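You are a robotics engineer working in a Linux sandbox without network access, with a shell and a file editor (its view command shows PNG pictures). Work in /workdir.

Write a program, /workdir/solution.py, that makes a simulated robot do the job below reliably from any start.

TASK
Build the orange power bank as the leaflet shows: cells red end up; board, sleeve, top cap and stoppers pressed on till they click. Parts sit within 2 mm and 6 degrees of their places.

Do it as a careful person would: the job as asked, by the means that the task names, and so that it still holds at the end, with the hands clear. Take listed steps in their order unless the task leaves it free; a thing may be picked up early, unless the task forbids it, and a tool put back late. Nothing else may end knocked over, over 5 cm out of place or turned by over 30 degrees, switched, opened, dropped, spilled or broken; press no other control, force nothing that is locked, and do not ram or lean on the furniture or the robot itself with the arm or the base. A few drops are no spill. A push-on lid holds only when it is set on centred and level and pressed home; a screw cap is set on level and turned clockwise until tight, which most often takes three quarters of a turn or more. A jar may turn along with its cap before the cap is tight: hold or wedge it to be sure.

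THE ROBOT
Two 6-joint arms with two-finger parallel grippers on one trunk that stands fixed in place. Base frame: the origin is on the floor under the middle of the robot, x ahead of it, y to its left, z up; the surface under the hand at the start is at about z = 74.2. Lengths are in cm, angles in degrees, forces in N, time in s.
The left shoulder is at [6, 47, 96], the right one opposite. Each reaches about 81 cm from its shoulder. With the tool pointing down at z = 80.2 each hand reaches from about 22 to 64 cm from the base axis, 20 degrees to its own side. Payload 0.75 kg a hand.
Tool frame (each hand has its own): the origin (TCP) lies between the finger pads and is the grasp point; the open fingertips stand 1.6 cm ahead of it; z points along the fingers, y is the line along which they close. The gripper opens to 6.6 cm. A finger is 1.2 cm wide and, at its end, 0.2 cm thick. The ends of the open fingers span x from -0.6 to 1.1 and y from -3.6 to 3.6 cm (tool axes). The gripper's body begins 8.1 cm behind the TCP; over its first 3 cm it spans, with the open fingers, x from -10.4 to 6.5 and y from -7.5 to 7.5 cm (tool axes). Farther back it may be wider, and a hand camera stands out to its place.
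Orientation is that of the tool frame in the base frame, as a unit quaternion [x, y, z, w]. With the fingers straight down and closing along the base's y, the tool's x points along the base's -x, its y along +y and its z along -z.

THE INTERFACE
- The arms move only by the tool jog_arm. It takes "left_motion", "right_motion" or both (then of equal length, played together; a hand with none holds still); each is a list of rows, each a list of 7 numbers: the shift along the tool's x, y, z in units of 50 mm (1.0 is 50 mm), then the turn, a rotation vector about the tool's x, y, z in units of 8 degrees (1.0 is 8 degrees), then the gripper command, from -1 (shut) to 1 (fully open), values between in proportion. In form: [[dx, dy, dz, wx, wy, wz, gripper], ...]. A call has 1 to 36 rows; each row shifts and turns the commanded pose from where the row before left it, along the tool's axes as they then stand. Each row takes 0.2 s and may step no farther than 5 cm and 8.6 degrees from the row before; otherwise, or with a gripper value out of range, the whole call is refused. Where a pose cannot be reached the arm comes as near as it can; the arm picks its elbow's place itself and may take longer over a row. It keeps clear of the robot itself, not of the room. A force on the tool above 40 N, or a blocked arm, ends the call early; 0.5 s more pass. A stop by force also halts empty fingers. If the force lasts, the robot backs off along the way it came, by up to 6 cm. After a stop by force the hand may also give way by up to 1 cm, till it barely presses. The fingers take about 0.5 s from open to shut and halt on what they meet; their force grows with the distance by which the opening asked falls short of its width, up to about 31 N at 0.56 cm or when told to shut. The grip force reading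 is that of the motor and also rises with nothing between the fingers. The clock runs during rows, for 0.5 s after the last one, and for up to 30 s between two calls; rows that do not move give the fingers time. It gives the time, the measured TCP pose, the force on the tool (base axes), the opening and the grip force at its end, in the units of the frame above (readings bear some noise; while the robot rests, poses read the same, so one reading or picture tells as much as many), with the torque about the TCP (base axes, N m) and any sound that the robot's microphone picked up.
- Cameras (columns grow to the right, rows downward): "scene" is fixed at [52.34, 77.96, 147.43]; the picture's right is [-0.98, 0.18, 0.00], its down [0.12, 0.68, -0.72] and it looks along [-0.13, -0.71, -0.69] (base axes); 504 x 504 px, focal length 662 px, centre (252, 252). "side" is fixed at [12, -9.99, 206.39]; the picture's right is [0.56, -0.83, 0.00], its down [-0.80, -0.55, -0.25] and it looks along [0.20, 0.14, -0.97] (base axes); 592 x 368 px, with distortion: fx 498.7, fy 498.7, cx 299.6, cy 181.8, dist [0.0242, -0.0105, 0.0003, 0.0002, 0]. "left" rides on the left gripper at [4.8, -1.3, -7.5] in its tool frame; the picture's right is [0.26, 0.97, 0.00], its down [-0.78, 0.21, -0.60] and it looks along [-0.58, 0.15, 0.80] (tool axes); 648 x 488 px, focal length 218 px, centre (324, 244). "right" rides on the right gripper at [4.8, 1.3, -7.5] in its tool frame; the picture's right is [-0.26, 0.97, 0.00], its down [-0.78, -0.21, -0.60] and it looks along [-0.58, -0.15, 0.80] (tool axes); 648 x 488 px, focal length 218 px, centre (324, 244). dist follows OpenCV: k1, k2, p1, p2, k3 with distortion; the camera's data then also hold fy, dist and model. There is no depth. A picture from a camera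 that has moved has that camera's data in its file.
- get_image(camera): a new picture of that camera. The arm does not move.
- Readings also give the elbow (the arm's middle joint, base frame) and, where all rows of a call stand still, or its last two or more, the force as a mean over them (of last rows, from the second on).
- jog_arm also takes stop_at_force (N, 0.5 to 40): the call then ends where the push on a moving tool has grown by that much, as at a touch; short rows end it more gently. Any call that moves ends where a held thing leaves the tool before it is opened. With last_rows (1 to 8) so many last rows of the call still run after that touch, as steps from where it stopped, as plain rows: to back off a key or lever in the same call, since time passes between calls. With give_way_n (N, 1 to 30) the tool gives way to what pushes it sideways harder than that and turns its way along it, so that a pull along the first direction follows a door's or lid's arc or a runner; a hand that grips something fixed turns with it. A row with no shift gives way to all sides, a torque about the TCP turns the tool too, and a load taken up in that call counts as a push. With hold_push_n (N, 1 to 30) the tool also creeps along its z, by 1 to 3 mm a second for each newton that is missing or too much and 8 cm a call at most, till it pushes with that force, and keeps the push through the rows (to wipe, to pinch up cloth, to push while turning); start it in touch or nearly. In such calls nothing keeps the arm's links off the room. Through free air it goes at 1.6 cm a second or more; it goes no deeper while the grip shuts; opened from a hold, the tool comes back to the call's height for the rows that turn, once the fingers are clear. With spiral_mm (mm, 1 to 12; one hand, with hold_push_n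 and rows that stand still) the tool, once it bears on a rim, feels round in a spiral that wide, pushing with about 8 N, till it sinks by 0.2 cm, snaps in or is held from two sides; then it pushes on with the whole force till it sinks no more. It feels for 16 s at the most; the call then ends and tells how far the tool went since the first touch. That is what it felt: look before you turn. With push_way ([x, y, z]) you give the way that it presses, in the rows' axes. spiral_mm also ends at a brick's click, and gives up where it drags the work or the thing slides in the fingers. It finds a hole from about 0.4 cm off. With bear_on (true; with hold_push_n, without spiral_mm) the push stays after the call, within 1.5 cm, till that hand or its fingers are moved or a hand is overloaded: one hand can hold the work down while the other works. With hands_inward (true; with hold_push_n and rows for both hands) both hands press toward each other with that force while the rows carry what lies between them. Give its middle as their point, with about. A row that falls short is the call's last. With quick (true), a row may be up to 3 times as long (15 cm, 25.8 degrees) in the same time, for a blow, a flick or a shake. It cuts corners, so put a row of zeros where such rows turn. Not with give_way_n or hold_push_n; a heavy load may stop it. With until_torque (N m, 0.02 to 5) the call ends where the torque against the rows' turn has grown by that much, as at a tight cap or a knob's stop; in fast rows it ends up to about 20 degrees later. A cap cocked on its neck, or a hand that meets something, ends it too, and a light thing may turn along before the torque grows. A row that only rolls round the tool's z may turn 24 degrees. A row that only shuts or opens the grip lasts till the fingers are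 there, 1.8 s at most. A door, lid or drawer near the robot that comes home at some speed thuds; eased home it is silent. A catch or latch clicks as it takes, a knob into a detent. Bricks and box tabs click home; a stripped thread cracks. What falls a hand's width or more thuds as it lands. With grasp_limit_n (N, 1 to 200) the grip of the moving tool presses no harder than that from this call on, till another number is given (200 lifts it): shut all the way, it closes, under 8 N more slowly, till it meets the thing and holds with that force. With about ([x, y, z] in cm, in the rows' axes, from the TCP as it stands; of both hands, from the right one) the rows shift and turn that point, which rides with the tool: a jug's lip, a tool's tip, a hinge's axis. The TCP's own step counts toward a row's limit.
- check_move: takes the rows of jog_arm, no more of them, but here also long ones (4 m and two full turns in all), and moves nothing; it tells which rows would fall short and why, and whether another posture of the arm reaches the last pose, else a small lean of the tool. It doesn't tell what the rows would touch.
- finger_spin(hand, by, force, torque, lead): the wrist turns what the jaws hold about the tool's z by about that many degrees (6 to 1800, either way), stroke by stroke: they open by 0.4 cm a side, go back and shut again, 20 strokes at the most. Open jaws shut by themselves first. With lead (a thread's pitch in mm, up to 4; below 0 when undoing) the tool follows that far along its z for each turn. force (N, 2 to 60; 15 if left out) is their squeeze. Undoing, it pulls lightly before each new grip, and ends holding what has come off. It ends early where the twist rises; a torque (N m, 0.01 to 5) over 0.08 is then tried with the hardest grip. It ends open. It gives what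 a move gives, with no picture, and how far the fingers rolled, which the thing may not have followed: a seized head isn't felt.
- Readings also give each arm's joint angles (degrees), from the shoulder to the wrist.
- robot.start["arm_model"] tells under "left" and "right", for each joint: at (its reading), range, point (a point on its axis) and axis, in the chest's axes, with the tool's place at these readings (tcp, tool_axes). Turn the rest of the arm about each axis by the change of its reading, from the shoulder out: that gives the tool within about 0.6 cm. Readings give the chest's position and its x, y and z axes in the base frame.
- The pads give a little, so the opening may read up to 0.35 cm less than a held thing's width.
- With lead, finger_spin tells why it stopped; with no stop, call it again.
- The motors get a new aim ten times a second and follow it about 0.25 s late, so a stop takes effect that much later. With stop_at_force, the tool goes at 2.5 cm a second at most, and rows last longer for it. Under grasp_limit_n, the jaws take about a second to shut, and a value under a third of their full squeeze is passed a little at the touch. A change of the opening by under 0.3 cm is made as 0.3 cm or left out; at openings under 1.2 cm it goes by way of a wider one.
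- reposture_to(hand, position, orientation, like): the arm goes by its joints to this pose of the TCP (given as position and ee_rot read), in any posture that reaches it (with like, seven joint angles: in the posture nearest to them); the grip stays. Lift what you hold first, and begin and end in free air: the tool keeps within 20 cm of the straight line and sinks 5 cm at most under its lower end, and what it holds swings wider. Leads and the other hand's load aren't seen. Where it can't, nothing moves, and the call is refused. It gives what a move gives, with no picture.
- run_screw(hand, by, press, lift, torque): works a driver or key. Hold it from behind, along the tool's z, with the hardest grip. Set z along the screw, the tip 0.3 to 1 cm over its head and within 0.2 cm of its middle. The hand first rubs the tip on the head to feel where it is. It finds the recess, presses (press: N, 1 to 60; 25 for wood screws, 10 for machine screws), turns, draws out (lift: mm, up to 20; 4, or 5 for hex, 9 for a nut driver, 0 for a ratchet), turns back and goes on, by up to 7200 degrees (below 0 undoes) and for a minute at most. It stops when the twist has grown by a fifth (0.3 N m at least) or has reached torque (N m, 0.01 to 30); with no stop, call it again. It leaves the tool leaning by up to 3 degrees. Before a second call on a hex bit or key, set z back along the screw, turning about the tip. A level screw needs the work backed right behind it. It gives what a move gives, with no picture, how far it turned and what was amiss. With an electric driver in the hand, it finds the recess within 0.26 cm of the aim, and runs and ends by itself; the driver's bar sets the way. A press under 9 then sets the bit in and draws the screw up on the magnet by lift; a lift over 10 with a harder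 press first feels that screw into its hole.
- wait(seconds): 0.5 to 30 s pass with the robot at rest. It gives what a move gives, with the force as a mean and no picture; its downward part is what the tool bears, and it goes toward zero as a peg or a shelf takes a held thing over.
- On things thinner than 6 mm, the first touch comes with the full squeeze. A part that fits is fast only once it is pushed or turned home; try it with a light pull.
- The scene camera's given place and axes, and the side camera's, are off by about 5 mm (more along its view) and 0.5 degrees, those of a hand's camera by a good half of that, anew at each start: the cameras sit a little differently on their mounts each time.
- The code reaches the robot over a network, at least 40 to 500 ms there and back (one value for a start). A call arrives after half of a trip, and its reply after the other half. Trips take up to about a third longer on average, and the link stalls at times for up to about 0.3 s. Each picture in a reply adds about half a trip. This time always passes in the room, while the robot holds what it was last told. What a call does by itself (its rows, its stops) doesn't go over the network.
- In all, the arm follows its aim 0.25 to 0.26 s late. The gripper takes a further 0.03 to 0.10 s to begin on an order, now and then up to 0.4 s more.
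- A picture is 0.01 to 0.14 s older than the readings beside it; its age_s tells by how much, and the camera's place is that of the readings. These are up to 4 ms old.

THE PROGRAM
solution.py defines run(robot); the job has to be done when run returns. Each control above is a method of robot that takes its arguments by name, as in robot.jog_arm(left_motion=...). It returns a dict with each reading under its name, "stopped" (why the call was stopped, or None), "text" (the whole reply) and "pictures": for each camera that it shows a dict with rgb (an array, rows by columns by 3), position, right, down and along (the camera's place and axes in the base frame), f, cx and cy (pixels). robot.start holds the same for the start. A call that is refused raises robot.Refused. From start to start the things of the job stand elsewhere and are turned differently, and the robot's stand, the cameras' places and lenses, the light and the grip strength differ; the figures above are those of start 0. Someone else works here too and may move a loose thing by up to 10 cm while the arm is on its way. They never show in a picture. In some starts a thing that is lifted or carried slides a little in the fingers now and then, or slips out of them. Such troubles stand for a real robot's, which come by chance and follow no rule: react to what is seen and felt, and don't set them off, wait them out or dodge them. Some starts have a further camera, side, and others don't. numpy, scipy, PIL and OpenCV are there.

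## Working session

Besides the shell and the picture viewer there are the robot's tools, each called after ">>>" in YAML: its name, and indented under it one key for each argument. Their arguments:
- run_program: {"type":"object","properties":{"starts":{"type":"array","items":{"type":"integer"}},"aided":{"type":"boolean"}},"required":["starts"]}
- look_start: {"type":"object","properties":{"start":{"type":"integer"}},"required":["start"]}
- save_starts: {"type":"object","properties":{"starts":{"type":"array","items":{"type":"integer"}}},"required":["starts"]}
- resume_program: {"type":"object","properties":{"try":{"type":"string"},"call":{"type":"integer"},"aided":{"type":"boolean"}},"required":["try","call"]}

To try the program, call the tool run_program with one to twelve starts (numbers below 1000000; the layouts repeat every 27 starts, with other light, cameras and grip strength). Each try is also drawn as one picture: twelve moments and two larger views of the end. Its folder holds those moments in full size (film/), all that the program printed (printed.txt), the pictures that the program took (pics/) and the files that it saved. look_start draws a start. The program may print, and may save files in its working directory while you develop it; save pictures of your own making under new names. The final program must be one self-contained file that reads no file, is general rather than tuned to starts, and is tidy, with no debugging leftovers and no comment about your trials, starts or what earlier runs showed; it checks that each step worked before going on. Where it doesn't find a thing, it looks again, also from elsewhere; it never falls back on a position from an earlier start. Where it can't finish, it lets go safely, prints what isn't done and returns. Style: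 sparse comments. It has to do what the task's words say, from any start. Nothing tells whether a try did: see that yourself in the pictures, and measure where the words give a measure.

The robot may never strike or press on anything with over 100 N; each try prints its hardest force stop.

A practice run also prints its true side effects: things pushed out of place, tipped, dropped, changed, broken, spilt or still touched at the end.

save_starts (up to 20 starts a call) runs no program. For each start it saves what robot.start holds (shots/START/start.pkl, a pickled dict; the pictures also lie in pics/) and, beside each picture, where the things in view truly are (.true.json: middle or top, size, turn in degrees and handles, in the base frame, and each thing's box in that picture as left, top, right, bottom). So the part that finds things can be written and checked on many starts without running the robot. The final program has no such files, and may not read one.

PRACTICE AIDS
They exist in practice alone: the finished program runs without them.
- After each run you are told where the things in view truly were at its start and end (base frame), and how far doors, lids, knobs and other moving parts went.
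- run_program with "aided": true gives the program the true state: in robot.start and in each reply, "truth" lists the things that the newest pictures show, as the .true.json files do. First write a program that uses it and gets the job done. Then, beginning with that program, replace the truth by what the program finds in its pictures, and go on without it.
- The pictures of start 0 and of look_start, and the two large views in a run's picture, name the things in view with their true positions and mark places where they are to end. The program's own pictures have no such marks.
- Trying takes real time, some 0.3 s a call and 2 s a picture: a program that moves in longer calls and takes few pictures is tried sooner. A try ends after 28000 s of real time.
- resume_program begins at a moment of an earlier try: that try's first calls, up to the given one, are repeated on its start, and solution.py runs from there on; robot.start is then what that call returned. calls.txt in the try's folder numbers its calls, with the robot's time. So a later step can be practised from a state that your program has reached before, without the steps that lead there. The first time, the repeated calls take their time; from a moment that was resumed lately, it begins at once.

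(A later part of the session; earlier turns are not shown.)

```bash
cd /workdir && cat src/d_shapes.py src/e_vision.py
```

```text
from c_arm import *  #DEV


# ---------------------------------------------------------------- shapes of the parts

# What tells the two sides of an edge apart: weights of red, green and blue.
NONE, ANY, GREEN, LIGHT, DARK, RED, ORANGE, BLUE, PALE = range(9)
CUES = np.array([[0, 0, 0]] * 3 + [[.6, .6, .6], [-.6, -.6, -.6], [.7, -.7, 0], [.7, 0, -.7], [-.7, 0, .7], [1, 0, 0]],
                np.float32)
UP = np.array([0.0, 0.0, 1.0])


class Solid:
    """A block with rounded upright edges."""

    def __init__(self, pose, half, radius=0.0):
        self.pose, self.half, self.radius = pose, np.array(half, float), radius

    def moved(self, T):
        return Solid(T @ self.pose, self.half, self.radius)

    def distance(self, points):
        p = np.abs((points - pos(self.pose)) @ self.pose[:3, :3]) - self.half
        flat = p[..., :2] + self.radius
        side = norm(np.maximum(flat, 0)) + np.minimum(flat.max(-1), 0) - self.radius
        height = p[..., 2]
        return np.hypot(np.maximum(side, 0), np.maximum(height, 0)) + np.minimum(np.maximum(side, height), 0)

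    def planes(self):
        a = np.arange(16) * np.pi / 8 if self.radius else np.arange(4) * np.pi / 2
        n = np.c_[np.cos(a), np.sin(a)]
        reach = np.abs(n) @ (self.half[:2] - self.radius) + self.radius
        lids = [[0, 0, 1, -self.half[2]], [0, 0, -1, -self.half[2]]]
        return np.vstack([np.c_[n, 0 * a, -reach], lids]) @ inv(self.pose)

    def corners(self):
        a = (np.arange(12) + 0.5) * np.pi / 6
        out = np.c_[np.cos(a), np.sin(a), 0 * a]
        ring = np.sign(out) * (self.half - self.radius) + self.radius * out
        return apply(self.pose, np.vstack([ring - self.half[2] * UP, ring + self.half[2] * UP]))

    def surface(self, step):
        """Points along its edges and round its sides."""
        ring = outline(*2 * self.half[:2], self.radius, min(step, self.half[:2].min() + 0.2))[0]
        corners = grid(*np.outer(self.half[:2] - 0.3 * self.radius, [-1, 1]), [0])
        levels = np.linspace(-self.half[2], self.half[2], int(self.half[2] / step) + 2)
        return apply(self.pose, (np.vstack([ring, corners]) + levels[:, None, None] * UP).reshape(-1, 3))


def prism(length, width, bottom, top, radius=0.0, at=(0, 0)):
    return Solid(shift(*at, (bottom + top) / 2), [length / 2, width / 2, (top - bottom) / 2], radius)


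def outline(length, width, radius, step):
    """Points all round a rounded rectangle, anticlockwise, and the outward directions there."""
    points, angles = [], []
    half = np.array([length, width]) / 2 - radius
    corners = half * [[1, 1], [-1, 1], [-1, -1], [1, -1]]
    for k in range(4):
        count = int(round(norm(corners[k] - corners[k - 1]) / step))
        for t in (np.arange(count) + 0.5) / max(count, 1):
            points.append(corners[k - 1] + t * (corners[k] - corners[k - 1]))
            angles.append(k)
        count = int(round(radius * np.pi / 2 / step))
        points += [corners[k]] * count
        angles += list(k + (np.arange(count) + 0.5) / max(count, 1))
    a = np.array(angles) * np.pi / 2
    out = np.c_[np.cos(a), np.sin(a), 0 * a]
    return np.c_[points, 0 * a] + radius * out, out


class Shape:
    """A part in its own frame, whose origin is the middle of its foot.

    Each edge sample has a place, a run, the normals of the faces to its left and right, and a
    cue for when one of those faces is seen and for when both are.
    """

    def __init__(self, name, size, colour, step=0.35):
        self.name, self.size, self.colour, self.step = name, np.array(size, float), colour, step
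        self.middle = np.array([0, 0, size[2] / 2])
        self.samples = np.zeros((0, 4, 3))
        self.cues = np.zeros((0, 3), int)
        self.solids = []

    def surface(self):
        return np.vstack([solid.surface(1.2) for solid in self.solids])

    def edge(self, places, along, left, right, outer, crease):
        new = np.stack(np.broadcast_arrays(places, along, left, right), -2).reshape(-1, 4, 3)
        self.samples = np.concatenate([self.samples, new])
        self.cues = np.concatenate([self.cues, np.tile([NONE, outer, crease], (len(new), 1))])

    def ring(self, length, width, radius, z, face, outer=NONE, crease=NONE, at=(0, 0)):
        points, out = outline(length, width, radius, min(self.step, (length + width) / 6))
        along = np.cross(UP, out) * norm(points - np.roll(points, 1, 0)).mean()
        way, left, right = {"top": (1, UP, out), "foot": (1, out, -UP), "mark": (1, UP, UP),
                            "under": (-1, -UP, -UP), "band": (1, out, out),
                            "inner top": (1, -out, UP), "inner foot": (1, -UP, -out)}[face]
        self.edge(points + [*at, z], way * along, left, right, outer, crease)

    def block(self, length, width, radius, bottom, top, cue, crease=NONE, at=(0, 0), foot=True, solid=True):
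        self.ring(length, width, radius, top, "top", cue, crease, at)
        if foot:
            self.ring(length, width, radius, bottom, "foot", cue, NONE, at)
        if top - bottom > 0.6 and cue != NONE:
            a = (np.arange(24) + 0.5) * np.pi / 12
            before, out, after = (np.c_[np.cos(b), np.sin(b), 0 * b] for b in (a - np.pi / 24, a, a + np.pi / 24))
            side = np.sign(out) * [length / 2 - radius, width / 2 - radius, 0] + radius * out + [*at, 0]
            count = int((top - bottom) / self.step)
            z = bottom + (np.arange(count) + 0.5) / count * (top - bottom)
            self.edge(side + z[:, None, None] * UP, UP * (top - bottom) / count, before, after, cue, NONE)
        if solid:
            self.solids.append(prism(length, width, bottom, top, radius, at))


HOLES = [(x, y) for y in (1.1, -1.1) for x in (-2.2, 0, 2.2)]
PORTS = [(-2.0, 0), (2.0, 0)]

CARRIER = Shape("carrier", (7.4, 5.2, 2.4), "dark")
CARRIER.block(7.4, 5.2, 0.5, 0, 0.4, DARK)
CARRIER.block(6.9, 4.7, 0.3, 0.4, 2.4, DARK, foot=False)
for hole in HOLES:
    CARRIER.ring(1.84, 1.84, 0.92, 2.4, "mark", crease=DARK, at=hole)

CELL = Shape("cell", (1.8, 1.8, 6.5), "green", 0.25)
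CELL.block(1.8, 1.8, 0.9, 0.28, 6.43, GREEN, solid=False)
CELL.solids.append(prism(1.8, 1.8, 0, 6.5, 0.9))
CELL.ring(1.48, 1.48, 0.74, 6.5, "mark", crease=PALE)
CELL.ring(1.82, 1.82, 0.91, 5.8, "band", crease=RED)
CELL.ring(1.82, 1.82, 0.91, 6.3, "band", crease=GREEN)

FRAME = Shape("frame", (6.9, 4.7, 1.2), None)
FRAME.ring(6.9, 4.7, 0.3, 0.82, "top", ANY, LIGHT)
FRAME.ring(6.9, 4.7, 0.3, 0, "foot", DARK)
FRAME.solids.append(prism(6.9, 4.7, 0, 0.8, 0.3))
for end in (-1, 1):
    FRAME.ring(5.6, 0.6, 0, 0.82, "mark", crease=DARK, at=(0, 1.9 * end))
    FRAME.block(0.4, 2.4, 0, 0.8, 1.05, ANY, ANY, (2.45 * end, 0), foot=False)
    FRAME.block(0.2, 1.7, 0, 0.8, 1.2, ANY, ANY, (3.0 * end, 0), foot=False)

BOARD = Shape("board", (5.6, 3.0, 1.6), "blue", 0.25)
BOARD.block(5.6, 3.0, 0.15, 0, 0.16, BLUE)
BOARD.block(1.2, 1.2, 0, 0.16, 0.6, NONE, foot=False)
for port in PORTS:
    BOARD.ring(0.7, 1.45, 0, 1.6, "mark", crease=LIGHT, at=port)
    BOARD.ring(0.42, 1.16, 0, 1.6, "mark", crease=DARK, at=port)
    BOARD.solids.append(prism(0.7, 1.45, 0.16, 1.6, at=port))

SLEEVE = Shape("sleeve", (7.4, 5.2, 8.7), "orange", 0.45)
SLEEVE.block(7.4, 5.2, 0.5, 0, 8.7, ORANGE, solid=False)
SLEEVE.ring(7.04, 4.84, 0.32, 8.7, "inner top", ANY)
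SLEEVE.ring(7.04, 4.84, 0.32, 0, "inner foot", ANY)
for end in (-1, 1):
    SLEEVE.solids += [prism(0.18, 4.8, 0, 8.7, at=(3.61 * end, 0)), prism(7.0, 0.18, 0, 8.7, at=(0, 2.51 * end))]

CAP = Shape("cap", (7.4, 5.2, 1.0), "dark")
CAP.block(7.4, 5.2, 0.5, 0.45, 1.0, DARK)
CAP.solids.append(prism(6.9, 4.7, 0, 0.5, 0.3))
CAP.ring(1.0, 1.0, 0.5, 1.05, "mark", crease=LIGHT)
for port in PORTS:
    CAP.ring(0.55, 1.28, 0, 1.0, "mark", crease=DARK, at=port)

STOPPER = Shape("stopper", (1.0, 1.8, 1.2), None, 0.15)
STOPPER.block(0.92, 1.74, 0.1, 0.54, 1.2, ANY, ANY, solid=False)
STOPPER.solids.append(prism(1.0, 1.8, 0.5, 1.2, 0.1))
STOPPER.block(0.45, 1.2, 0, 0, 0.5, ANY)


class Part:
    def __init__(self, shape, pose):
        self.shape, self.pose = shape, pose
        self.seat = None
        self.home = self.checked = False
        self.moves, self.dead_ends = 0, []

    @property
    def middle(self):
        return self.pose @ shift(*self.shape.middle)

    @property
    def solids(self):
        return [solid.moved(self.pose) for solid in self.shape.solids]


def solids_of(parts, *but):
    return [solid for part in parts if part not in but for solid in part.solids]


def resting(shape, pose, floor):
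    """The nearest pose in which the part lies flat on a floor."""
    R = pose[:3, :3]
    face = np.abs(R[2]).argmax()
    up = R[:, face] * np.sign(R[2, face])
    if shape is CELL and face < 2:
        up = unit(UP - R[:, 2] * R[2, 2])
    axis = np.cross(up, UP)
    R = Rotation.from_rotvec(unit(axis) * np.arcsin(min(norm(axis), 1))).as_matrix() @ R
    return make_pose([*apply(pose, shape.middle)[0, :2], floor + shape.size[face] / 2], R) @ shift(*-shape.middle)


def lying(shape, lie, place, yaw, floor=MAT_Z):
    height = np.abs(lie[2, :3]) @ shape.size
    return placed(*place, floor + height / 2, yaw) @ lie @ shift(*-shape.middle)


def nudged(pose, centre, move):
    return shift(*centre + move[:3]) @ twist(np.r_[0, 0, 0, move[3:]]) @ shift(*-centre) @ pose


def variants(shape, pose, yaws, tilts=(0,)):
    """The pose turned about the part's middle, and tipped either way, by these degrees."""
    centre = apply(pose, shape.middle)[0]
    tips = [a * axis for a in tilts for axis in (pose[:3, 0], pose[:3, 1])[:1 + (a != 0)]]
    return [nudged(nudged(pose, centre, np.r_[0, 0, 0, tip * DEG]), centre, np.r_[0, 0, 0, 0, 0, yaw * DEG])
            for yaw in yaws for tip in tips]


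def merged(parts):
    """Parts that are built in as one shape, in the carrier's frame."""
    whole = Shape("stack", (7.4, 5.2, 7.0), None)
    for part in parts:
        samples = part.shape.samples @ part.seat[:3, :3].T
        samples[:, 0] += pos(part.seat)
        whole.samples = np.concatenate([whole.samples, samples])
        whole.cues = np.concatenate([whole.cues, part.shape.cues])
        whole.solids += [solid.moved(part.seat) for solid in part.shape.solids]
    return whole
from d_shapes import *  #DEV


# ---------------------------------------------------------------- pictures

# Convex pieces of one finger; y counts outward from its pad.
FINGER = [np.array(piece) for piece in (
    [[x, y, 1.6] for x in (0, 1.0) for y in (0, 0.25)] + [[x, y, -5.9] for x in (-2.0, 1.5) for y in (0.55, 2.4)]
    + [[2.15, 0.4, -4.0], [2.0, 2.3, -4.4]],
    [[x, y, z] for x, z in ((2.2, -4.0), (2.75, -4.6), (2.75, -5.5), (2.1, -7.0), (-1.5, -7.0), (-2.0, -5.9))
     for y in (0.55, 2.4)])]


class View:
    """A picture from a hand camera, with what is needed to place it."""

    def __init__(self, arm, picture):
        self.arm, self.q, self.rgb = arm, arm.q, picture["rgb"]
        self.matrix = np.array([[picture["f"], 0, picture["cx"] - 0.5], [0, picture["f"], picture["cy"] - 0.5],
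                                [0, 0, 1]])
        self.free = free_pixels(self.matrix, arm.mount, arm.opening, self.rgb.shape[:2])
        self.place()

    def place(self):
        self.tool = self.arm.true_pose(self.q)
        self.pose = self.tool @ self.arm.mount

    def moved_to(self, tool):
        view = copy.copy(self)
        view.tool, view.pose = tool, tool @ self.arm.mount
        return view

    def project(self, points):
        return project(self.matrix, self.pose, points)

    def shows(self, pixels):
        return lookup(self.free, pixels) > 0

    @functools.lru_cache(10)
    def slope(self, blur):
        """How the colours change across two pixels, along the columns and along the rows."""
        image = cv2.GaussianBlur(self.rgb.astype(np.float32) / 255, (0, 0), blur)
        level = 2 * np.sqrt(cv2.GaussianBlur(image.mean(2), (0, 0), 4) + 0.01)[..., None] / max(blur, 1)
        return [cv2.Sobel(image, -1, k, 1 - k, ksize=1) / level for k in (1, 0)]

    def without(self, solids):
        """Which pixels show neither the fingers nor any of the solids."""
        free = np.ones_like(self.free)
        for solid in solids:
            points = solid.corners
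            points = points[(points - pos(self.pose)) @ self.pose[:3, 2] > 2]
            if len(points):
                cv2.fillConvexPoly(free, cv2.convexHull(self.project(points).round().astype(np.int32)), 0)
        return self.free & cv2.erode(free, np.ones((3, 3)))

    def laid_on(self, plane, scale, size, image, free=None):
        """The image on the xy plane of a pose, where it is seen, and the map back to its pixels."""
        H = (self.matrix @ (inv(self.pose) @ plane)[:3])[:, [0, 1, 3]] * [scale, scale, 1]
        flat, seen = (cv2.warpPerspective(layer, H, size, flags=cv2.INTER_LINEAR | cv2.WARP_INVERSE_MAP)
                      for layer in (image, self.free if free is None else free))
        depth = H[2, 0] * np.arange(size[0]) + H[2, 1] * np.arange(size[1])[:, None] + H[2, 2]
        return flat, (seen > 0) & (depth > 1), H


def project(matrix, camera, points):
    p = (points - pos(camera)) @ camera[:3, :3] @ matrix.T
    return p[..., :2] / np.maximum(p[..., 2:], 1e-3)


def lookup(image, pixels):
    """The image's values at the pixels; zero outside it."""
    flat = np.clip(np.nan_to_num(pixels), -9, 9999).reshape(-1, 2).astype(np.float32)
    padded = np.resize(flat, (len(flat) // 512 + 1, 512, 2))
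    values = cv2.remap(image, padded, None, cv2.INTER_LINEAR).reshape(-1, *image.shape[2:])
    return values[:len(flat)].reshape(pixels.shape[:-1] + image.shape[2:])


def free_pixels(matrix, mount, opening, size):
    free = np.ones(size, np.uint8)
    for piece, side in itertools.product(FINGER, (1, -1)):
        corners = project(matrix, mount, (piece + [0, opening / 2, 0]) * [1, side, 1])
        cv2.fillConvexPoly(free, cv2.convexHull(np.clip(corners, -9999, 9999).astype(np.int32)), 0)
    return cv2.erode(free, np.ones((7, 7)), borderValue=0)


def hidden(points, eye, solids):
    """Which of the points lie behind one of the solids."""
    result = np.zeros(len(points), bool)
    for solid in solids:
        outside = points @ solid.planes[:, :3].T + solid.planes[:, 3] + 0.06
        rate = (eye - points) @ solid.planes[:, :3].T
        t = -outside / np.where(np.abs(rate) < 1e-9, 1e-9, rate)
        result |= np.where(rate < 0, t, 0).max(1) < np.where(rate >= 0, t, 1).min(1)
    return result


def facing(shape, eye):
    """The cue of each edge sample as seen from a point of the part's frame, and which side is inside."""
    towards = eye[..., None, :] - shape.samples[:, 0]
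    grazing = 0.03 * norm(towards) * (np.abs(shape.samples[:, 1, 2]) < 0.05)
    left, right = (np.sum(towards * shape.samples[:, k], -1) > grazing for k in (2, 3))
    return shape.cues[np.arange(len(shape.cues)), left.astype(int) + right], np.where(left, 1.0, -1.0)


def edges_in_sight(shape, pose, view, others=()):
    eye = pos(inv(pose) @ view.pose)
    cue, inside = facing(shape, eye)
    points = shape.samples[:, 0]
    index = np.flatnonzero((cue != NONE) & view.shows(view.project(apply(pose, points))))
    index = index[~hidden(points[index], eye, shape.solids)]
    sight = np.linspace(pos(view.pose), apply(pose, shape.middle)[0], 16)
    near = [solid for solid in others
            if norm(sight - pos(solid.pose)).min() < norm(solid.half) + norm(shape.size) / 2 + 1]
    index = index[~hidden(apply(pose, points[index]), pos(view.pose), near)]
    return points[index], shape.samples[index, 1] * inside[index, None], cue[index], index


def response(change, cue):
    green = 0.7 * (change[..., 1] - np.minimum(change[..., 0], change[..., 2]))
    return np.select([cue == ANY, cue == GREEN], [norm(change), green], np.einsum("...k,...k->...", change, CUES[cue]))


def measure_edges(view, points, along, cue, reach):
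    """Looks across each edge for where it truly lies: its inward normal, its offset and how plain it is."""
    pixels = view.project(points)
    tangent = unit(view.project(points + 0.1 * along) - pixels)
    normal = np.stack([tangent[:, 1], -tangent[:, 0]], -1)
    step = 0.5 if reach < 4 else 1.0
    offsets = span(reach + 1 + step, step)
    line = pixels[:, None] + offsets[:, None] * normal[:, None]
    profile = lookup(view.rgb, line + np.arange(-1.5, 2)[:, None, None, None] * tangent[:, None]).mean(0) / 255
    profile = gaussian_filter1d(profile, 0.6 / step, axis=1)
    k = int(round(1 / step))
    level = 2 * np.sqrt(gaussian_filter1d(profile.mean(2), 4 / step, axis=1) + 0.01)[:, k:-k]
    r = response(profile[:, 2 * k:] - profile[:, :-2 * k], cue[:, None]) / level * view.shows(line[:, k:-k])
    offsets = offsets[k + 1:-k - 1]
    before, here, after = r[:, :-2], r[:, 1:-1], r[:, 2:]
    merit = np.where((here >= before) & (here > after) & (here > 0.025),
                     np.sqrt(np.abs(here)) * np.exp(-0.7 * (offsets / reach) ** 2), 0)
    best = np.arange(len(r)), merit.argmax(1)
    bend = np.minimum(before[best] - 2 * here[best] + after[best], -1e-6)
    offset = offsets[best[1]] + step * np.clip((before[best] - after[best]) / (2 * bend), -0.5, 0.5)
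    return normal, offset, np.where(merit[best] > 0, np.minimum(here[best] / 0.09, 1), 0)


def edge_terms(view, pose, sight, centre, slack):
    """Normal equations for a small move of a part about a centre, and how many edge samples agree."""
    points, along, cue, _ = sight
    if len(points) < 6:
        return np.zeros((6, 6)), np.zeros(6), 0, 0
    points = apply(pose, points)
    local = (points - pos(view.pose)) @ view.pose[:3, :3]
    zoom = view.matrix[0, 0] / np.maximum(local[:, 2], 1)
    reach = np.clip(slack * np.median(zoom), 2, 24)
    along = along @ pose[:3, :3].T
    normal, offset, plain = measure_edges(view, points, along, cue, reach)
    share = np.minimum(norm(view.project(points + along) - view.project(points)) / 2.5, 1)
    slope = np.c_[normal, -np.sum(normal * local[:, :2], 1) / local[:, 2]] * zoom[:, None] @ view.pose[:3, :3].T
    J = np.c_[slope, np.cross(points - centre, slope)]
    scale = 0.6 * reach if slack else 0.7
    weight = share * plain / (1 + (offset / scale) ** 2) ** 2 / scale ** 2
    agree = np.sum(share * np.minimum(2 * plain, 1) * np.exp(-0.5 * (offset / 0.9) ** 2))
    return J.T @ (weight[:, None] * J), J.T @ (weight * offset), agree, share.sum()


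Fit = collections.namedtuple("Fit", "pose support count spread")


def merit(result):
    return (result.support - 0.3) * result.count


def fit(shape, guess, views, spread, others=(), slack=0.4, pivot=None):
    """Fits a part's edges to pictures.

    Spread is how far it may be from the guess: along and about the axes of the pivot, if there is
    one, and otherwise the base axes through its middle.
    """
    pivot = shift(*apply(guess, shape.middle)[0]) if pivot is None else pivot
    pose, middle, axes = guess, inv(guess) @ pivot, np.kron(np.eye(2), pivot[:3, :3])
    prior = axes @ np.diag(1 / np.asarray(spread, float) ** 2) @ axes.T
    for k, share in enumerate([1, 1, 0.7, 0.5, 0.3, 0.2, 0, 0, 0]):
        if k % 3 == 0:
            sights = [edges_in_sight(shape, pose, view, others) for view in views]
        centre = pos(pose @ middle)
        terms = [edge_terms(view, pose, sight, centre, share * slack) for view, sight in zip(views, sights)]
        H, g, agree, count = (sum(term[i] for term in terms) for i in range(4))
        pose = nudged(pose, centre, np.linalg.solve(H + prior, g + prior @ gap(pose @ middle, guess @ middle)))
    return Fit(pose, agree / max(count, 1), count, np.sqrt(np.diag(np.linalg.inv(H + prior))))


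def likeness(view, pose, sight, shifts, step):
    """How well the edges in sight match the picture, for each shift of the part."""
    points, along, cue, _ = sight
    if len(points) < 6:
        return np.zeros(len(shifts))
    points = apply(pose, points)
    run = view.project(points + along @ pose[:3, :3].T) - view.project(points)
    zoom = view.matrix[0, 0] / max((points.mean(0) - pos(view.pose)) @ view.pose[:3, 2], 1)
    pixels = view.project(points + shifts[:, None])
    across, down = (lookup(slope, pixels) for slope in view.slope(min(max(round(0.4 * step * zoom), 0.7), 4)))
    x, y = unit(run).T[..., None].astype(np.float32)
    r = np.maximum(response(across * y - down * x, cue) - 0.5 * norm(across * x + down * y), 0)
    return (r / (r + 0.05) * view.shows(pixels) - 0.3) @ np.minimum(norm(run) / 2.5, 1)


def locate(shape, guesses, shifts, step, views, spread, others=(), pivot=None, tries=3):
    """Tries every guess at every shift, a step apart, and fits the likeliest ones closely."""
    scores = np.array([sum(likeness(view, guess, edges_in_sight(shape, guess, view, others), shifts, step)
                           for view in views) for guess in guesses])
    starts = [shift(*shifts[scores[k].argmax()]) @ guesses[k] for k in np.argsort(-scores.max(1))[:tries]]
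    return max((fit(shape, start, views, spread, others, 1.2 * step, pivot) for start in starts), key=merit)
COUNT = [0]  #DBG
def log_view(hand, view):  #DBG
    import pickle; COUNT[0] += 1  #DBG
    pickle.dump(dict(q=view.q, png=cv2.imencode(".png", view.rgb)[1], opening=hand.opening, f=view.matrix[0, 0], errors=hand.errors, side=hand.side, held=hand.held and hand.table.parts.index(hand.held), parts=[(p.shape.name, p.pose) for p in hand.table.parts]), open("view%03d.pkl" % COUNT[0], "wb"))  #DBG
def show(view, shape, result, others, tag, before):  #DBG
    import vis; d = gap(before @ shift(*shape.middle), result.pose @ shift(*shape.middle))  #DBG
    note("  %s %s #%d" % (tag, shape.name, COUNT[0]), d[:3], np.round(d[3:] / DEG, 1), "%.2f" % result.support, int(result.count))  #DBG
    cv2.imwrite("dbg_%03d_%s.jpg" % (COUNT[0], tag), vis.draw(view, [(shape, result.pose)], others, 500))  #DBG
```

```bash
cd /workdir && cat src/a_geom.py src/b_kin.py src/c_arm.py
```

```text
"""Builds the orange power bank with a soft, roughly calibrated two-arm robot.

Lengths are in cm, angles in radians unless a name says otherwise; poses are 4x4 matrices.
"""
import collections
import contextlib
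import copy
import functools
import itertools

import cv2
import numpy as np
from scipy.ndimage import gaussian_filter1d
from scipy.optimize import least_squares
from scipy.spatial.distance import cdist
from scipy.spatial.transform import Rotation

DEG = np.pi / 180
MAT_Z = 74.2


class Failed(Exception):
    """A step did not work."""


class NoWay(Failed):
    """The hand has not moved, for want of room."""


# ---------------------------------------------------------------- geometry

def turn(axis, angle):
    """Pose(s) that turn about the x, y or z axis (0, 1, 2)."""
    angle = np.asarray(angle, float)
    T = np.tile(np.eye(4), angle.shape + (1, 1))
    i, j = (axis + 1) % 3, (axis + 2) % 3
    T[..., i, i] = T[..., j, j] = np.cos(angle)
    T[..., j, i] = np.sin(angle)
    T[..., i, j] = -np.sin(angle)
    return T


def shift(x=0.0, y=0.0, z=0.0):
    v = np.stack(np.broadcast_arrays(x, y, z), -1)
    T = np.tile(np.eye(4), v.shape[:-1] + (1, 1))
    T[..., :3, 3] = v
    return T


def make_pose(position, rotation):
    T = shift(*np.moveaxis(np.asarray(position, float), -1, 0))
    T[..., :3, :3] = rotation
    return T


def twist(v):
    """Pose(s) from a shift and a rotation vector."""
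    v = np.asarray(v, float)
    R = Rotation.from_rotvec(v[..., 3:].reshape(-1, 3)).as_matrix()
    return make_pose(v[..., :3], R.reshape(v.shape[:-1] + (3, 3)))


def untwist(T):
    w = Rotation.from_matrix(T[..., :3, :3].reshape(-1, 3, 3)).as_rotvec()
    return np.concatenate([T[..., :3, 3], w.reshape(T.shape[:-2] + (3,))], -1)


def inv(T):
    R = np.swapaxes(T[..., :3, :3], -1, -2)
    return make_pose(-(R @ T[..., :3, 3:])[..., 0], R)


def apply(T, points):
    return np.asarray(points, float) @ np.swapaxes(T[..., :3, :3], -1, -2) + T[..., None, :3, 3]


def pos(T):
    return T[..., :3, 3]


def yaw_of(T):
    return np.arctan2(T[..., 1, 0], T[..., 0, 0])


def norm(v):
    return np.sqrt(np.einsum("...k,...k->...", v, v))


def unit(v):
    return v / np.maximum(norm(v), 1e-9)[..., None]


def placed(x, y, z, yaw=0.0):
    return shift(x, y, z) @ turn(2, yaw)


def raised(T, height):
    return shift(z=height) @ T


def gap(A, B):
    """Shift and rotation vector, in the base axes, that lead from pose A to pose B."""
    return untwist(make_pose(pos(B) - pos(A), B[..., :3, :3] @ np.swapaxes(A[..., :3, :3], -1, -2)))


def blend(A, B, t):
    d = np.multiply.outer(t, gap(A, B))
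    return make_pose(pos(A) + d[..., :3], twist(d)[..., :3, :3] @ A[:3, :3])


def grid(*axes):
    return np.stack(np.meshgrid(*axes, indexing="ij"), -1).reshape(-1, len(axes))


def span(half, step):
    return np.arange(-round(half / step), round(half / step) + 1) * step


DOWN = turn(1, np.pi)
def note(*a):  #DBG
    with open("log.txt", "a") as f: print(*a, file=f)  #DBG
def trace(arm, reply):  #DBG
    odd = [l for l in reply["text"].splitlines() if not l.startswith(("left_", "right_", "t:", "chest"))]  #DBG
    odd = [l for l in odd if l.strip() not in ("done", "") and "force on the tool changed" not in l and "joints allow" not in l and "stops so far" not in l]  #DBG
    if odd: note("   TEXT", " | ".join(odd)[:300])  #DBG
    arm.grip_force = reply[arm.side + "_gripper_force"]  #DBG
from a_geom import *  #DEV


# ---------------------------------------------------------------- kinematics

JOINTS = [0, 1, 3, 4, 5, 6]
STAND, LINKS, PLACE = slice(18, 21), slice(21, 23), [0, 18, 19, 20, 23, 24]


class Kinematics:
    """One arm: its nominal model, and the errors between its readings and its true place."""

    def __init__(self, start, side):
        model = start["arm_model"][side]
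        points = np.array(model["point"])[JOINTS]
        axes = np.array(model["axis"])[JOINTS]
        at = np.array(model["at"])[JOINTS] * DEG
        self.limits = np.array(model["range"])[JOINTS] * DEG
        self.sense = np.sign(axes[0, 2])
        self.shoulder = points[1] + np.round(start["chest position"], 1)
        upper = points[2] - points[1]
        self.crank = np.arctan2(np.cross(axes[1], [0, 0, 1]) @ upper, upper[2]) - at[1]
        self.links = norm(np.array([upper, points[4] - points[2]]))
        self.hand = norm(model["tcp"] - points[4])
        self.trim = np.eye(4)
        tool = Rotation.from_matrix(np.array(model["tool_axes"]).T).as_matrix()
        self.trim[:3, :3] = self.fk(at)[:3, :3].T @ tool
        s = self.sense
        axes = [[-0.2560 * s, -0.7757, -0.5768], [0.9667, -0.2054 * s, -0.1527 * s], [0, -0.5968, 0.8024]]
        self.nominal_mount = make_pose([4.825, 1.285 * s, -7.428], Rotation.from_matrix(axes).as_matrix())
        self.set_errors(np.zeros(len(ERROR_SPREAD)))

    def frames(self, q, stretch=0):
        q, links = np.asarray(q, float), self.links + stretch
        base = shift(*self.shoulder) @ turn(2, self.sense * q[..., 0])
        upper = base @ turn(1, q[..., 1] + self.crank)
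        elbow = upper @ shift(z=links[0]) @ turn(1, q[..., 2] - self.crank)
        fore = elbow @ shift(z=links[1]) @ turn(2, self.sense * q[..., 3])
        wrist = fore @ turn(1, q[..., 4])
        tool = wrist @ turn(2, self.sense * q[..., 5]) @ shift(z=self.hand) @ self.trim
        return base, upper, elbow, fore, wrist, tool

    def fk(self, q, stretch=0):
        return self.frames(q, stretch)[-1]

    def jacobian(self, q):
        frames = self.frames(q)
        axes = np.stack([F[..., :3, k] * (self.sense if k == 2 else 1)
                         for F, k in zip(frames, (2, 1, 1, 2, 1, 2))], -2)
        levers = np.stack([pos(frames[-1]) - pos(F) for F in frames], -2)
        return np.swapaxes(np.concatenate([np.cross(axes, levers), axes], -1), -1, -2)

    def ik(self, T, stretch=0):
        """Joint angles with the elbow up; NaN where the pose is out of reach."""
        T = T @ inv(self.trim)
        upper, fore = self.links + stretch
        d = pos(T) - self.hand * T[..., :3, 2] - self.shoulder
        azimuth = np.arctan2(d[..., 1], d[..., 0])
        c = (norm(d) ** 2 - upper ** 2 - fore ** 2) / (2 * upper * fore)
        bend = np.where(np.abs(c) <= 1, np.arccos(np.clip(c, -1, 1)), np.nan)
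        lean = (np.arctan2(norm(d[..., :2]), d[..., 2])
                - np.arctan2(fore * np.sin(bend), upper + fore * np.cos(bend)))
        M = np.swapaxes(turn(2, azimuth) @ turn(1, lean + bend), -1, -2) @ T
        return np.stack([self.sense * azimuth, lean - self.crank, bend + self.crank,
                         self.sense * np.arctan2(M[..., 1, 2], M[..., 0, 2]),
                         np.arccos(np.clip(M[..., 2, 2], -1, 1)),
                         self.sense * np.arctan2(M[..., 2, 1], -M[..., 2, 0])], -1)

    def gravity(self, q):
        """Rough torques (N m) of the arm's own weight on its joints."""
        _, upper, elbow, _, wrist, tool = self.frames(q)
        J = self.jacobian(q)
        masses = ((2, 8.0, (pos(upper) + pos(elbow)) / 2), (3, 7.0, (pos(elbow) + pos(wrist)) / 2),
                  (6, 8.0, pos(tool @ shift(-1.2, 0, -12))))
        torque = np.zeros(np.shape(q))
        for joints, weight, centre in masses:
            lever = (centre - pos(tool))[..., None]
            rise = J[..., 2, :] + J[..., 3, :] * lever[..., 1, :] - J[..., 4, :] * lever[..., 0, :]
            torque[..., :joints] -= weight * rise[..., :joints] / 100
        return torque

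    def set_errors(self, errors):
        self.errors = errors
        self.mount = shift(*errors[12:15]) @ self.nominal_mount @ twist(np.r_[0, 0, 0, errors[15:18]])
        self.stand = shift(*self.shoulder) @ twist(np.r_[errors[23:], errors[STAND], 0]) @ shift(*-self.shoulder)

    def slack(self, q):
        return self.errors[:6] + self.errors[6:12] * self.gravity(q)

    def true_pose(self, q):
        return self.stand @ self.fk(q + self.slack(q), self.errors[LINKS])

    def readings_for(self, T):
        q = self.ik(inv(self.stand) @ T, self.errors[LINKS])
        return q - self.slack(q - self.errors[:6])


ERROR_SPREAD = np.concatenate([
    np.array([0.7, 0.7, 0.7, 2.5, 2.5, 2.5]) * DEG,      # joint offsets
    np.array([0.001, 0.04, 0.06, 0.2, 0.3, 0.001]) * DEG,  # joint give per N m
    [0.2, 0.2, 0.2], np.array([0.3, 0.3, 0.3]) * DEG,      # the camera on its mount
    [0.4, 0.7 * DEG, 0.7 * DEG],                           # height and tilt of the shoulder
    [0.15, 0.15],                                          # lengths of the links
    [0.4, 0.4]])                                           # place of the shoulder
from b_kin import *  #DEV


# ---------------------------------------------------------------- one arm and its gripper

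ROW_UNITS = np.array([5, 5, 5, 8 * DEG, 8 * DEG, 8 * DEG])
WIDE = 6.6
FRICTION_BAND = np.array([0.14, 0.20, 0.42, 0.12, 0.20, 0.12]) * DEG
STIFFNESS = np.array([280, 280, 230, 110, 110, 60])  # N m per radian


class Arm(Kinematics):
    """Moves one hand to true poses, making up for the friction in its joints."""

    def __init__(self, robot, side):
        super().__init__(robot.start, side)
        self.robot, self.side = robot, side
        self.grip = WIDE
        self.clicks = 0
        self.note(robot.start)
        self.way, self.bias = np.eye(6)[1], np.zeros((2, 6))
        self.aim = self.fk(self.q + self.lag(self.q, self.way))

    def note(self, reply):
        side = self.side
        q = np.array(reply[side + "_joint angles"])[JOINTS] * DEG
        read = make_pose(reply[side + "_position"], Rotation.from_quat(reply[side + "_ee_rot"]).as_matrix())
        trust = 1 / np.array([0.02] * 3 + [0.05 * DEG] * 3 + [0.035 * DEG] * 6)
        A = np.vstack([self.jacobian(q), np.eye(6)]) * trust[:, None]
        self.q = q + np.linalg.lstsq(A, np.r_[gap(self.fk(q), read), np.zeros(6)] * trust, rcond=None)[0]
        self.opening = reply[side + "_opening"]
        self.force = np.array(reply[side + "_force"])
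        self.clicks += any(line.startswith("heard") and ("snap" in line or "click" in line)
                           for line in reply["text"].splitlines())
        trace(self, reply)  #DBG

    @property
    def pose(self):
        return self.true_pose(self.q)

    def lag(self, q, way):
        """How far the order has to lead each joint when it moves that way."""
        lag = FRICTION_BAND * way + self.bias[1] * (1 + way) / 2 + self.bias[0] * (1 - way) / 2
        lag[1] += ((way[1] - 1) * abs(self.gravity(q)[1]) * 0.09 - 0.5) * DEG
        return lag

    def send(self, orders, rest=0, **options):
        """Plays joint orders as rows. Tells whether all of them ran."""
        if not np.isfinite(orders).all():
            raise Failed("the way is out of reach")
        rows = []
        for goal in self.fk(orders):
            size = np.abs(gap(self.aim, goal))
            count = int(max(norm(size[:3]) / 4.8, norm(size[3:]) / (8.4 * DEG))) + 1
            for T in blend(self.aim, goal, np.arange(1, count + 1) / count):
                rows.append(np.round(untwist(inv(self.aim) @ T) / ROW_UNITS, 3))
                self.aim = self.aim @ twist(rows[-1] * ROW_UNITS)
        rows = [[*map(float, row), 2 * self.grip / WIDE - 1] for row in rows + [np.zeros(6)] * rest]
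        for first in range(0, len(rows), 36):
            reply = self.robot.jog_arm(**{self.side + "_motion": rows[first:first + 36]}, **options)
            self.note(reply)
            if reply["stopped"]:
                self.aim, self.way = self.fk(self.q), np.zeros(6)
                return False
            if "out of reach" in reply["text"]:
                self.aim = self.fk(self.q + self.lag(self.q, self.way))
                return False
        return True

    def follow(self, path, learn=0.3, **options):
        """Leads the joints along a path of readings; those that are to stay keep their orders."""
        if not np.isfinite(path).all():
            raise Failed("the way is out of reach")
        moving = np.abs(np.array(path) - self.q).max(0) > 0.02 * DEG
        orders, kept, last = [], self.ik(self.aim), self.q
        for q in path:
            self.way = np.clip(self.way + moving * (q - last) / (0.03 * DEG), -1, 1)
            orders.append(np.where(moving, q + self.lag(q, self.way), kept))
            last = q
        if not self.send(np.array(orders), **options):
            return False
        miss = learn * moving * np.clip(last - self.q, -0.4 * DEG, 0.4 * DEG) * [1, 1, 1, 0.5, 0.5, 0.5]
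        self.bias = np.clip(self.bias + miss * np.where([self.way < 0, self.way > 0], 1, 0.3), -0.8 * DEG, 0.8 * DEG)
        return True

    def straight(self, A, B, step):
        """Readings along the straight way from one pose to another, with a gentle start."""
        d = gap(A, B)
        count = int(max(norm(d[:3]) / step, norm(d[3:]) / (step * 3 * DEG))) + 1
        t = np.arange(1, count + 1) / count
        return self.readings_for(blend(A, B, np.r_[min(0.2 / count, 0.05), t] if count > 1 else t))

    def sweep(self, start, end, step):
        """Readings from one posture to another, with a gentle start and end."""
        poses = self.fk(np.linspace(start, end, 9))
        d = gap(poses[:-1], poses[1:])
        count = int(max(norm(d[:, :3]).sum() / step, norm(d[:, 3:]).sum() / (7 * DEG))) + 1
        t = np.cumsum(np.r_[0.4, np.ones(count), 0.4])
        return start + np.outer(t / t[-1], end - start)

    def line(self, goal, step=1.0, **options):
        return self.follow(self.straight(self.pose, goal, step), rest=1, **options)

    def place_of(self, point):
        return apply(self.pose, point)[0]

    def levered(self, q, point, place):
        """Readings that bring a point of the tool to a place with the wrist left as it is."""
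        q = q.copy()
        for _ in range(2):
            T, J = self.true_pose(q), self.jacobian(q)
            here = apply(T, point)[0]
            q[:3] += np.linalg.solve(J[:3, :3] + np.cross(J[3:, :3].T, here - pos(T)).T, place - here)
        return q

    def nudge(self, point, place, learn=0.5):
        """A small step by the big joints alone, as the wrist's joints stick and jump."""
        q = self.levered(self.q, point, place)
        if abs(q[0] - self.q[0]) < 0.06 * DEG:
            q[0] = self.q[0]
        if not self.follow([q], learn, rest=1):
            raise Failed("the hand met something")
        return self.place_of(point) - place

    def poised(self, goal, point, offset):
        """The pose from which a nudge, against the offset, leads to the goal."""
        return self.true_pose(self.levered(self.readings_for(goal), point, apply(goal, point)[0] + offset))

    def press(self, point, floor, most, enough):
        """Pushes straight down at a point of the tool, harder step by step, and no deeper than a floor."""
        order, idle = self.ik(self.aim), self.force[2]
        J, start, push = self.jacobian(self.q), self.place_of(point), 0.0
        lever = J[2] + np.cross(J[3:].T, start - pos(self.pose))[:, 2]
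        while not enough() and self.force[2] - min(idle, 0) < most - 1.5 and push < 2 * most:
            moved = self.place_of(point) - start
            if norm(moved[:2]) > 0.5 or start[2] + moved[2] < floor:
                break
            push += np.clip(most - self.force[2], 2, 6)
            if not self.send(np.array([order - push * lever / 100 / STIFFNESS]), rest=1):
                return enough()
            note("   push %.0f" % push, self.force, self.place_of(point) - start, "%.2f" % (self.place_of(point)[2] - floor), self.clicks)  #DBG
        self.way *= 0
        self.send(np.array([self.q + self.lag(self.q, self.way)]))
        return enough()

        self.grip = float(np.clip(opening, 0, WIDE))
        self.send(np.zeros((0, 6)), rest=2)
```

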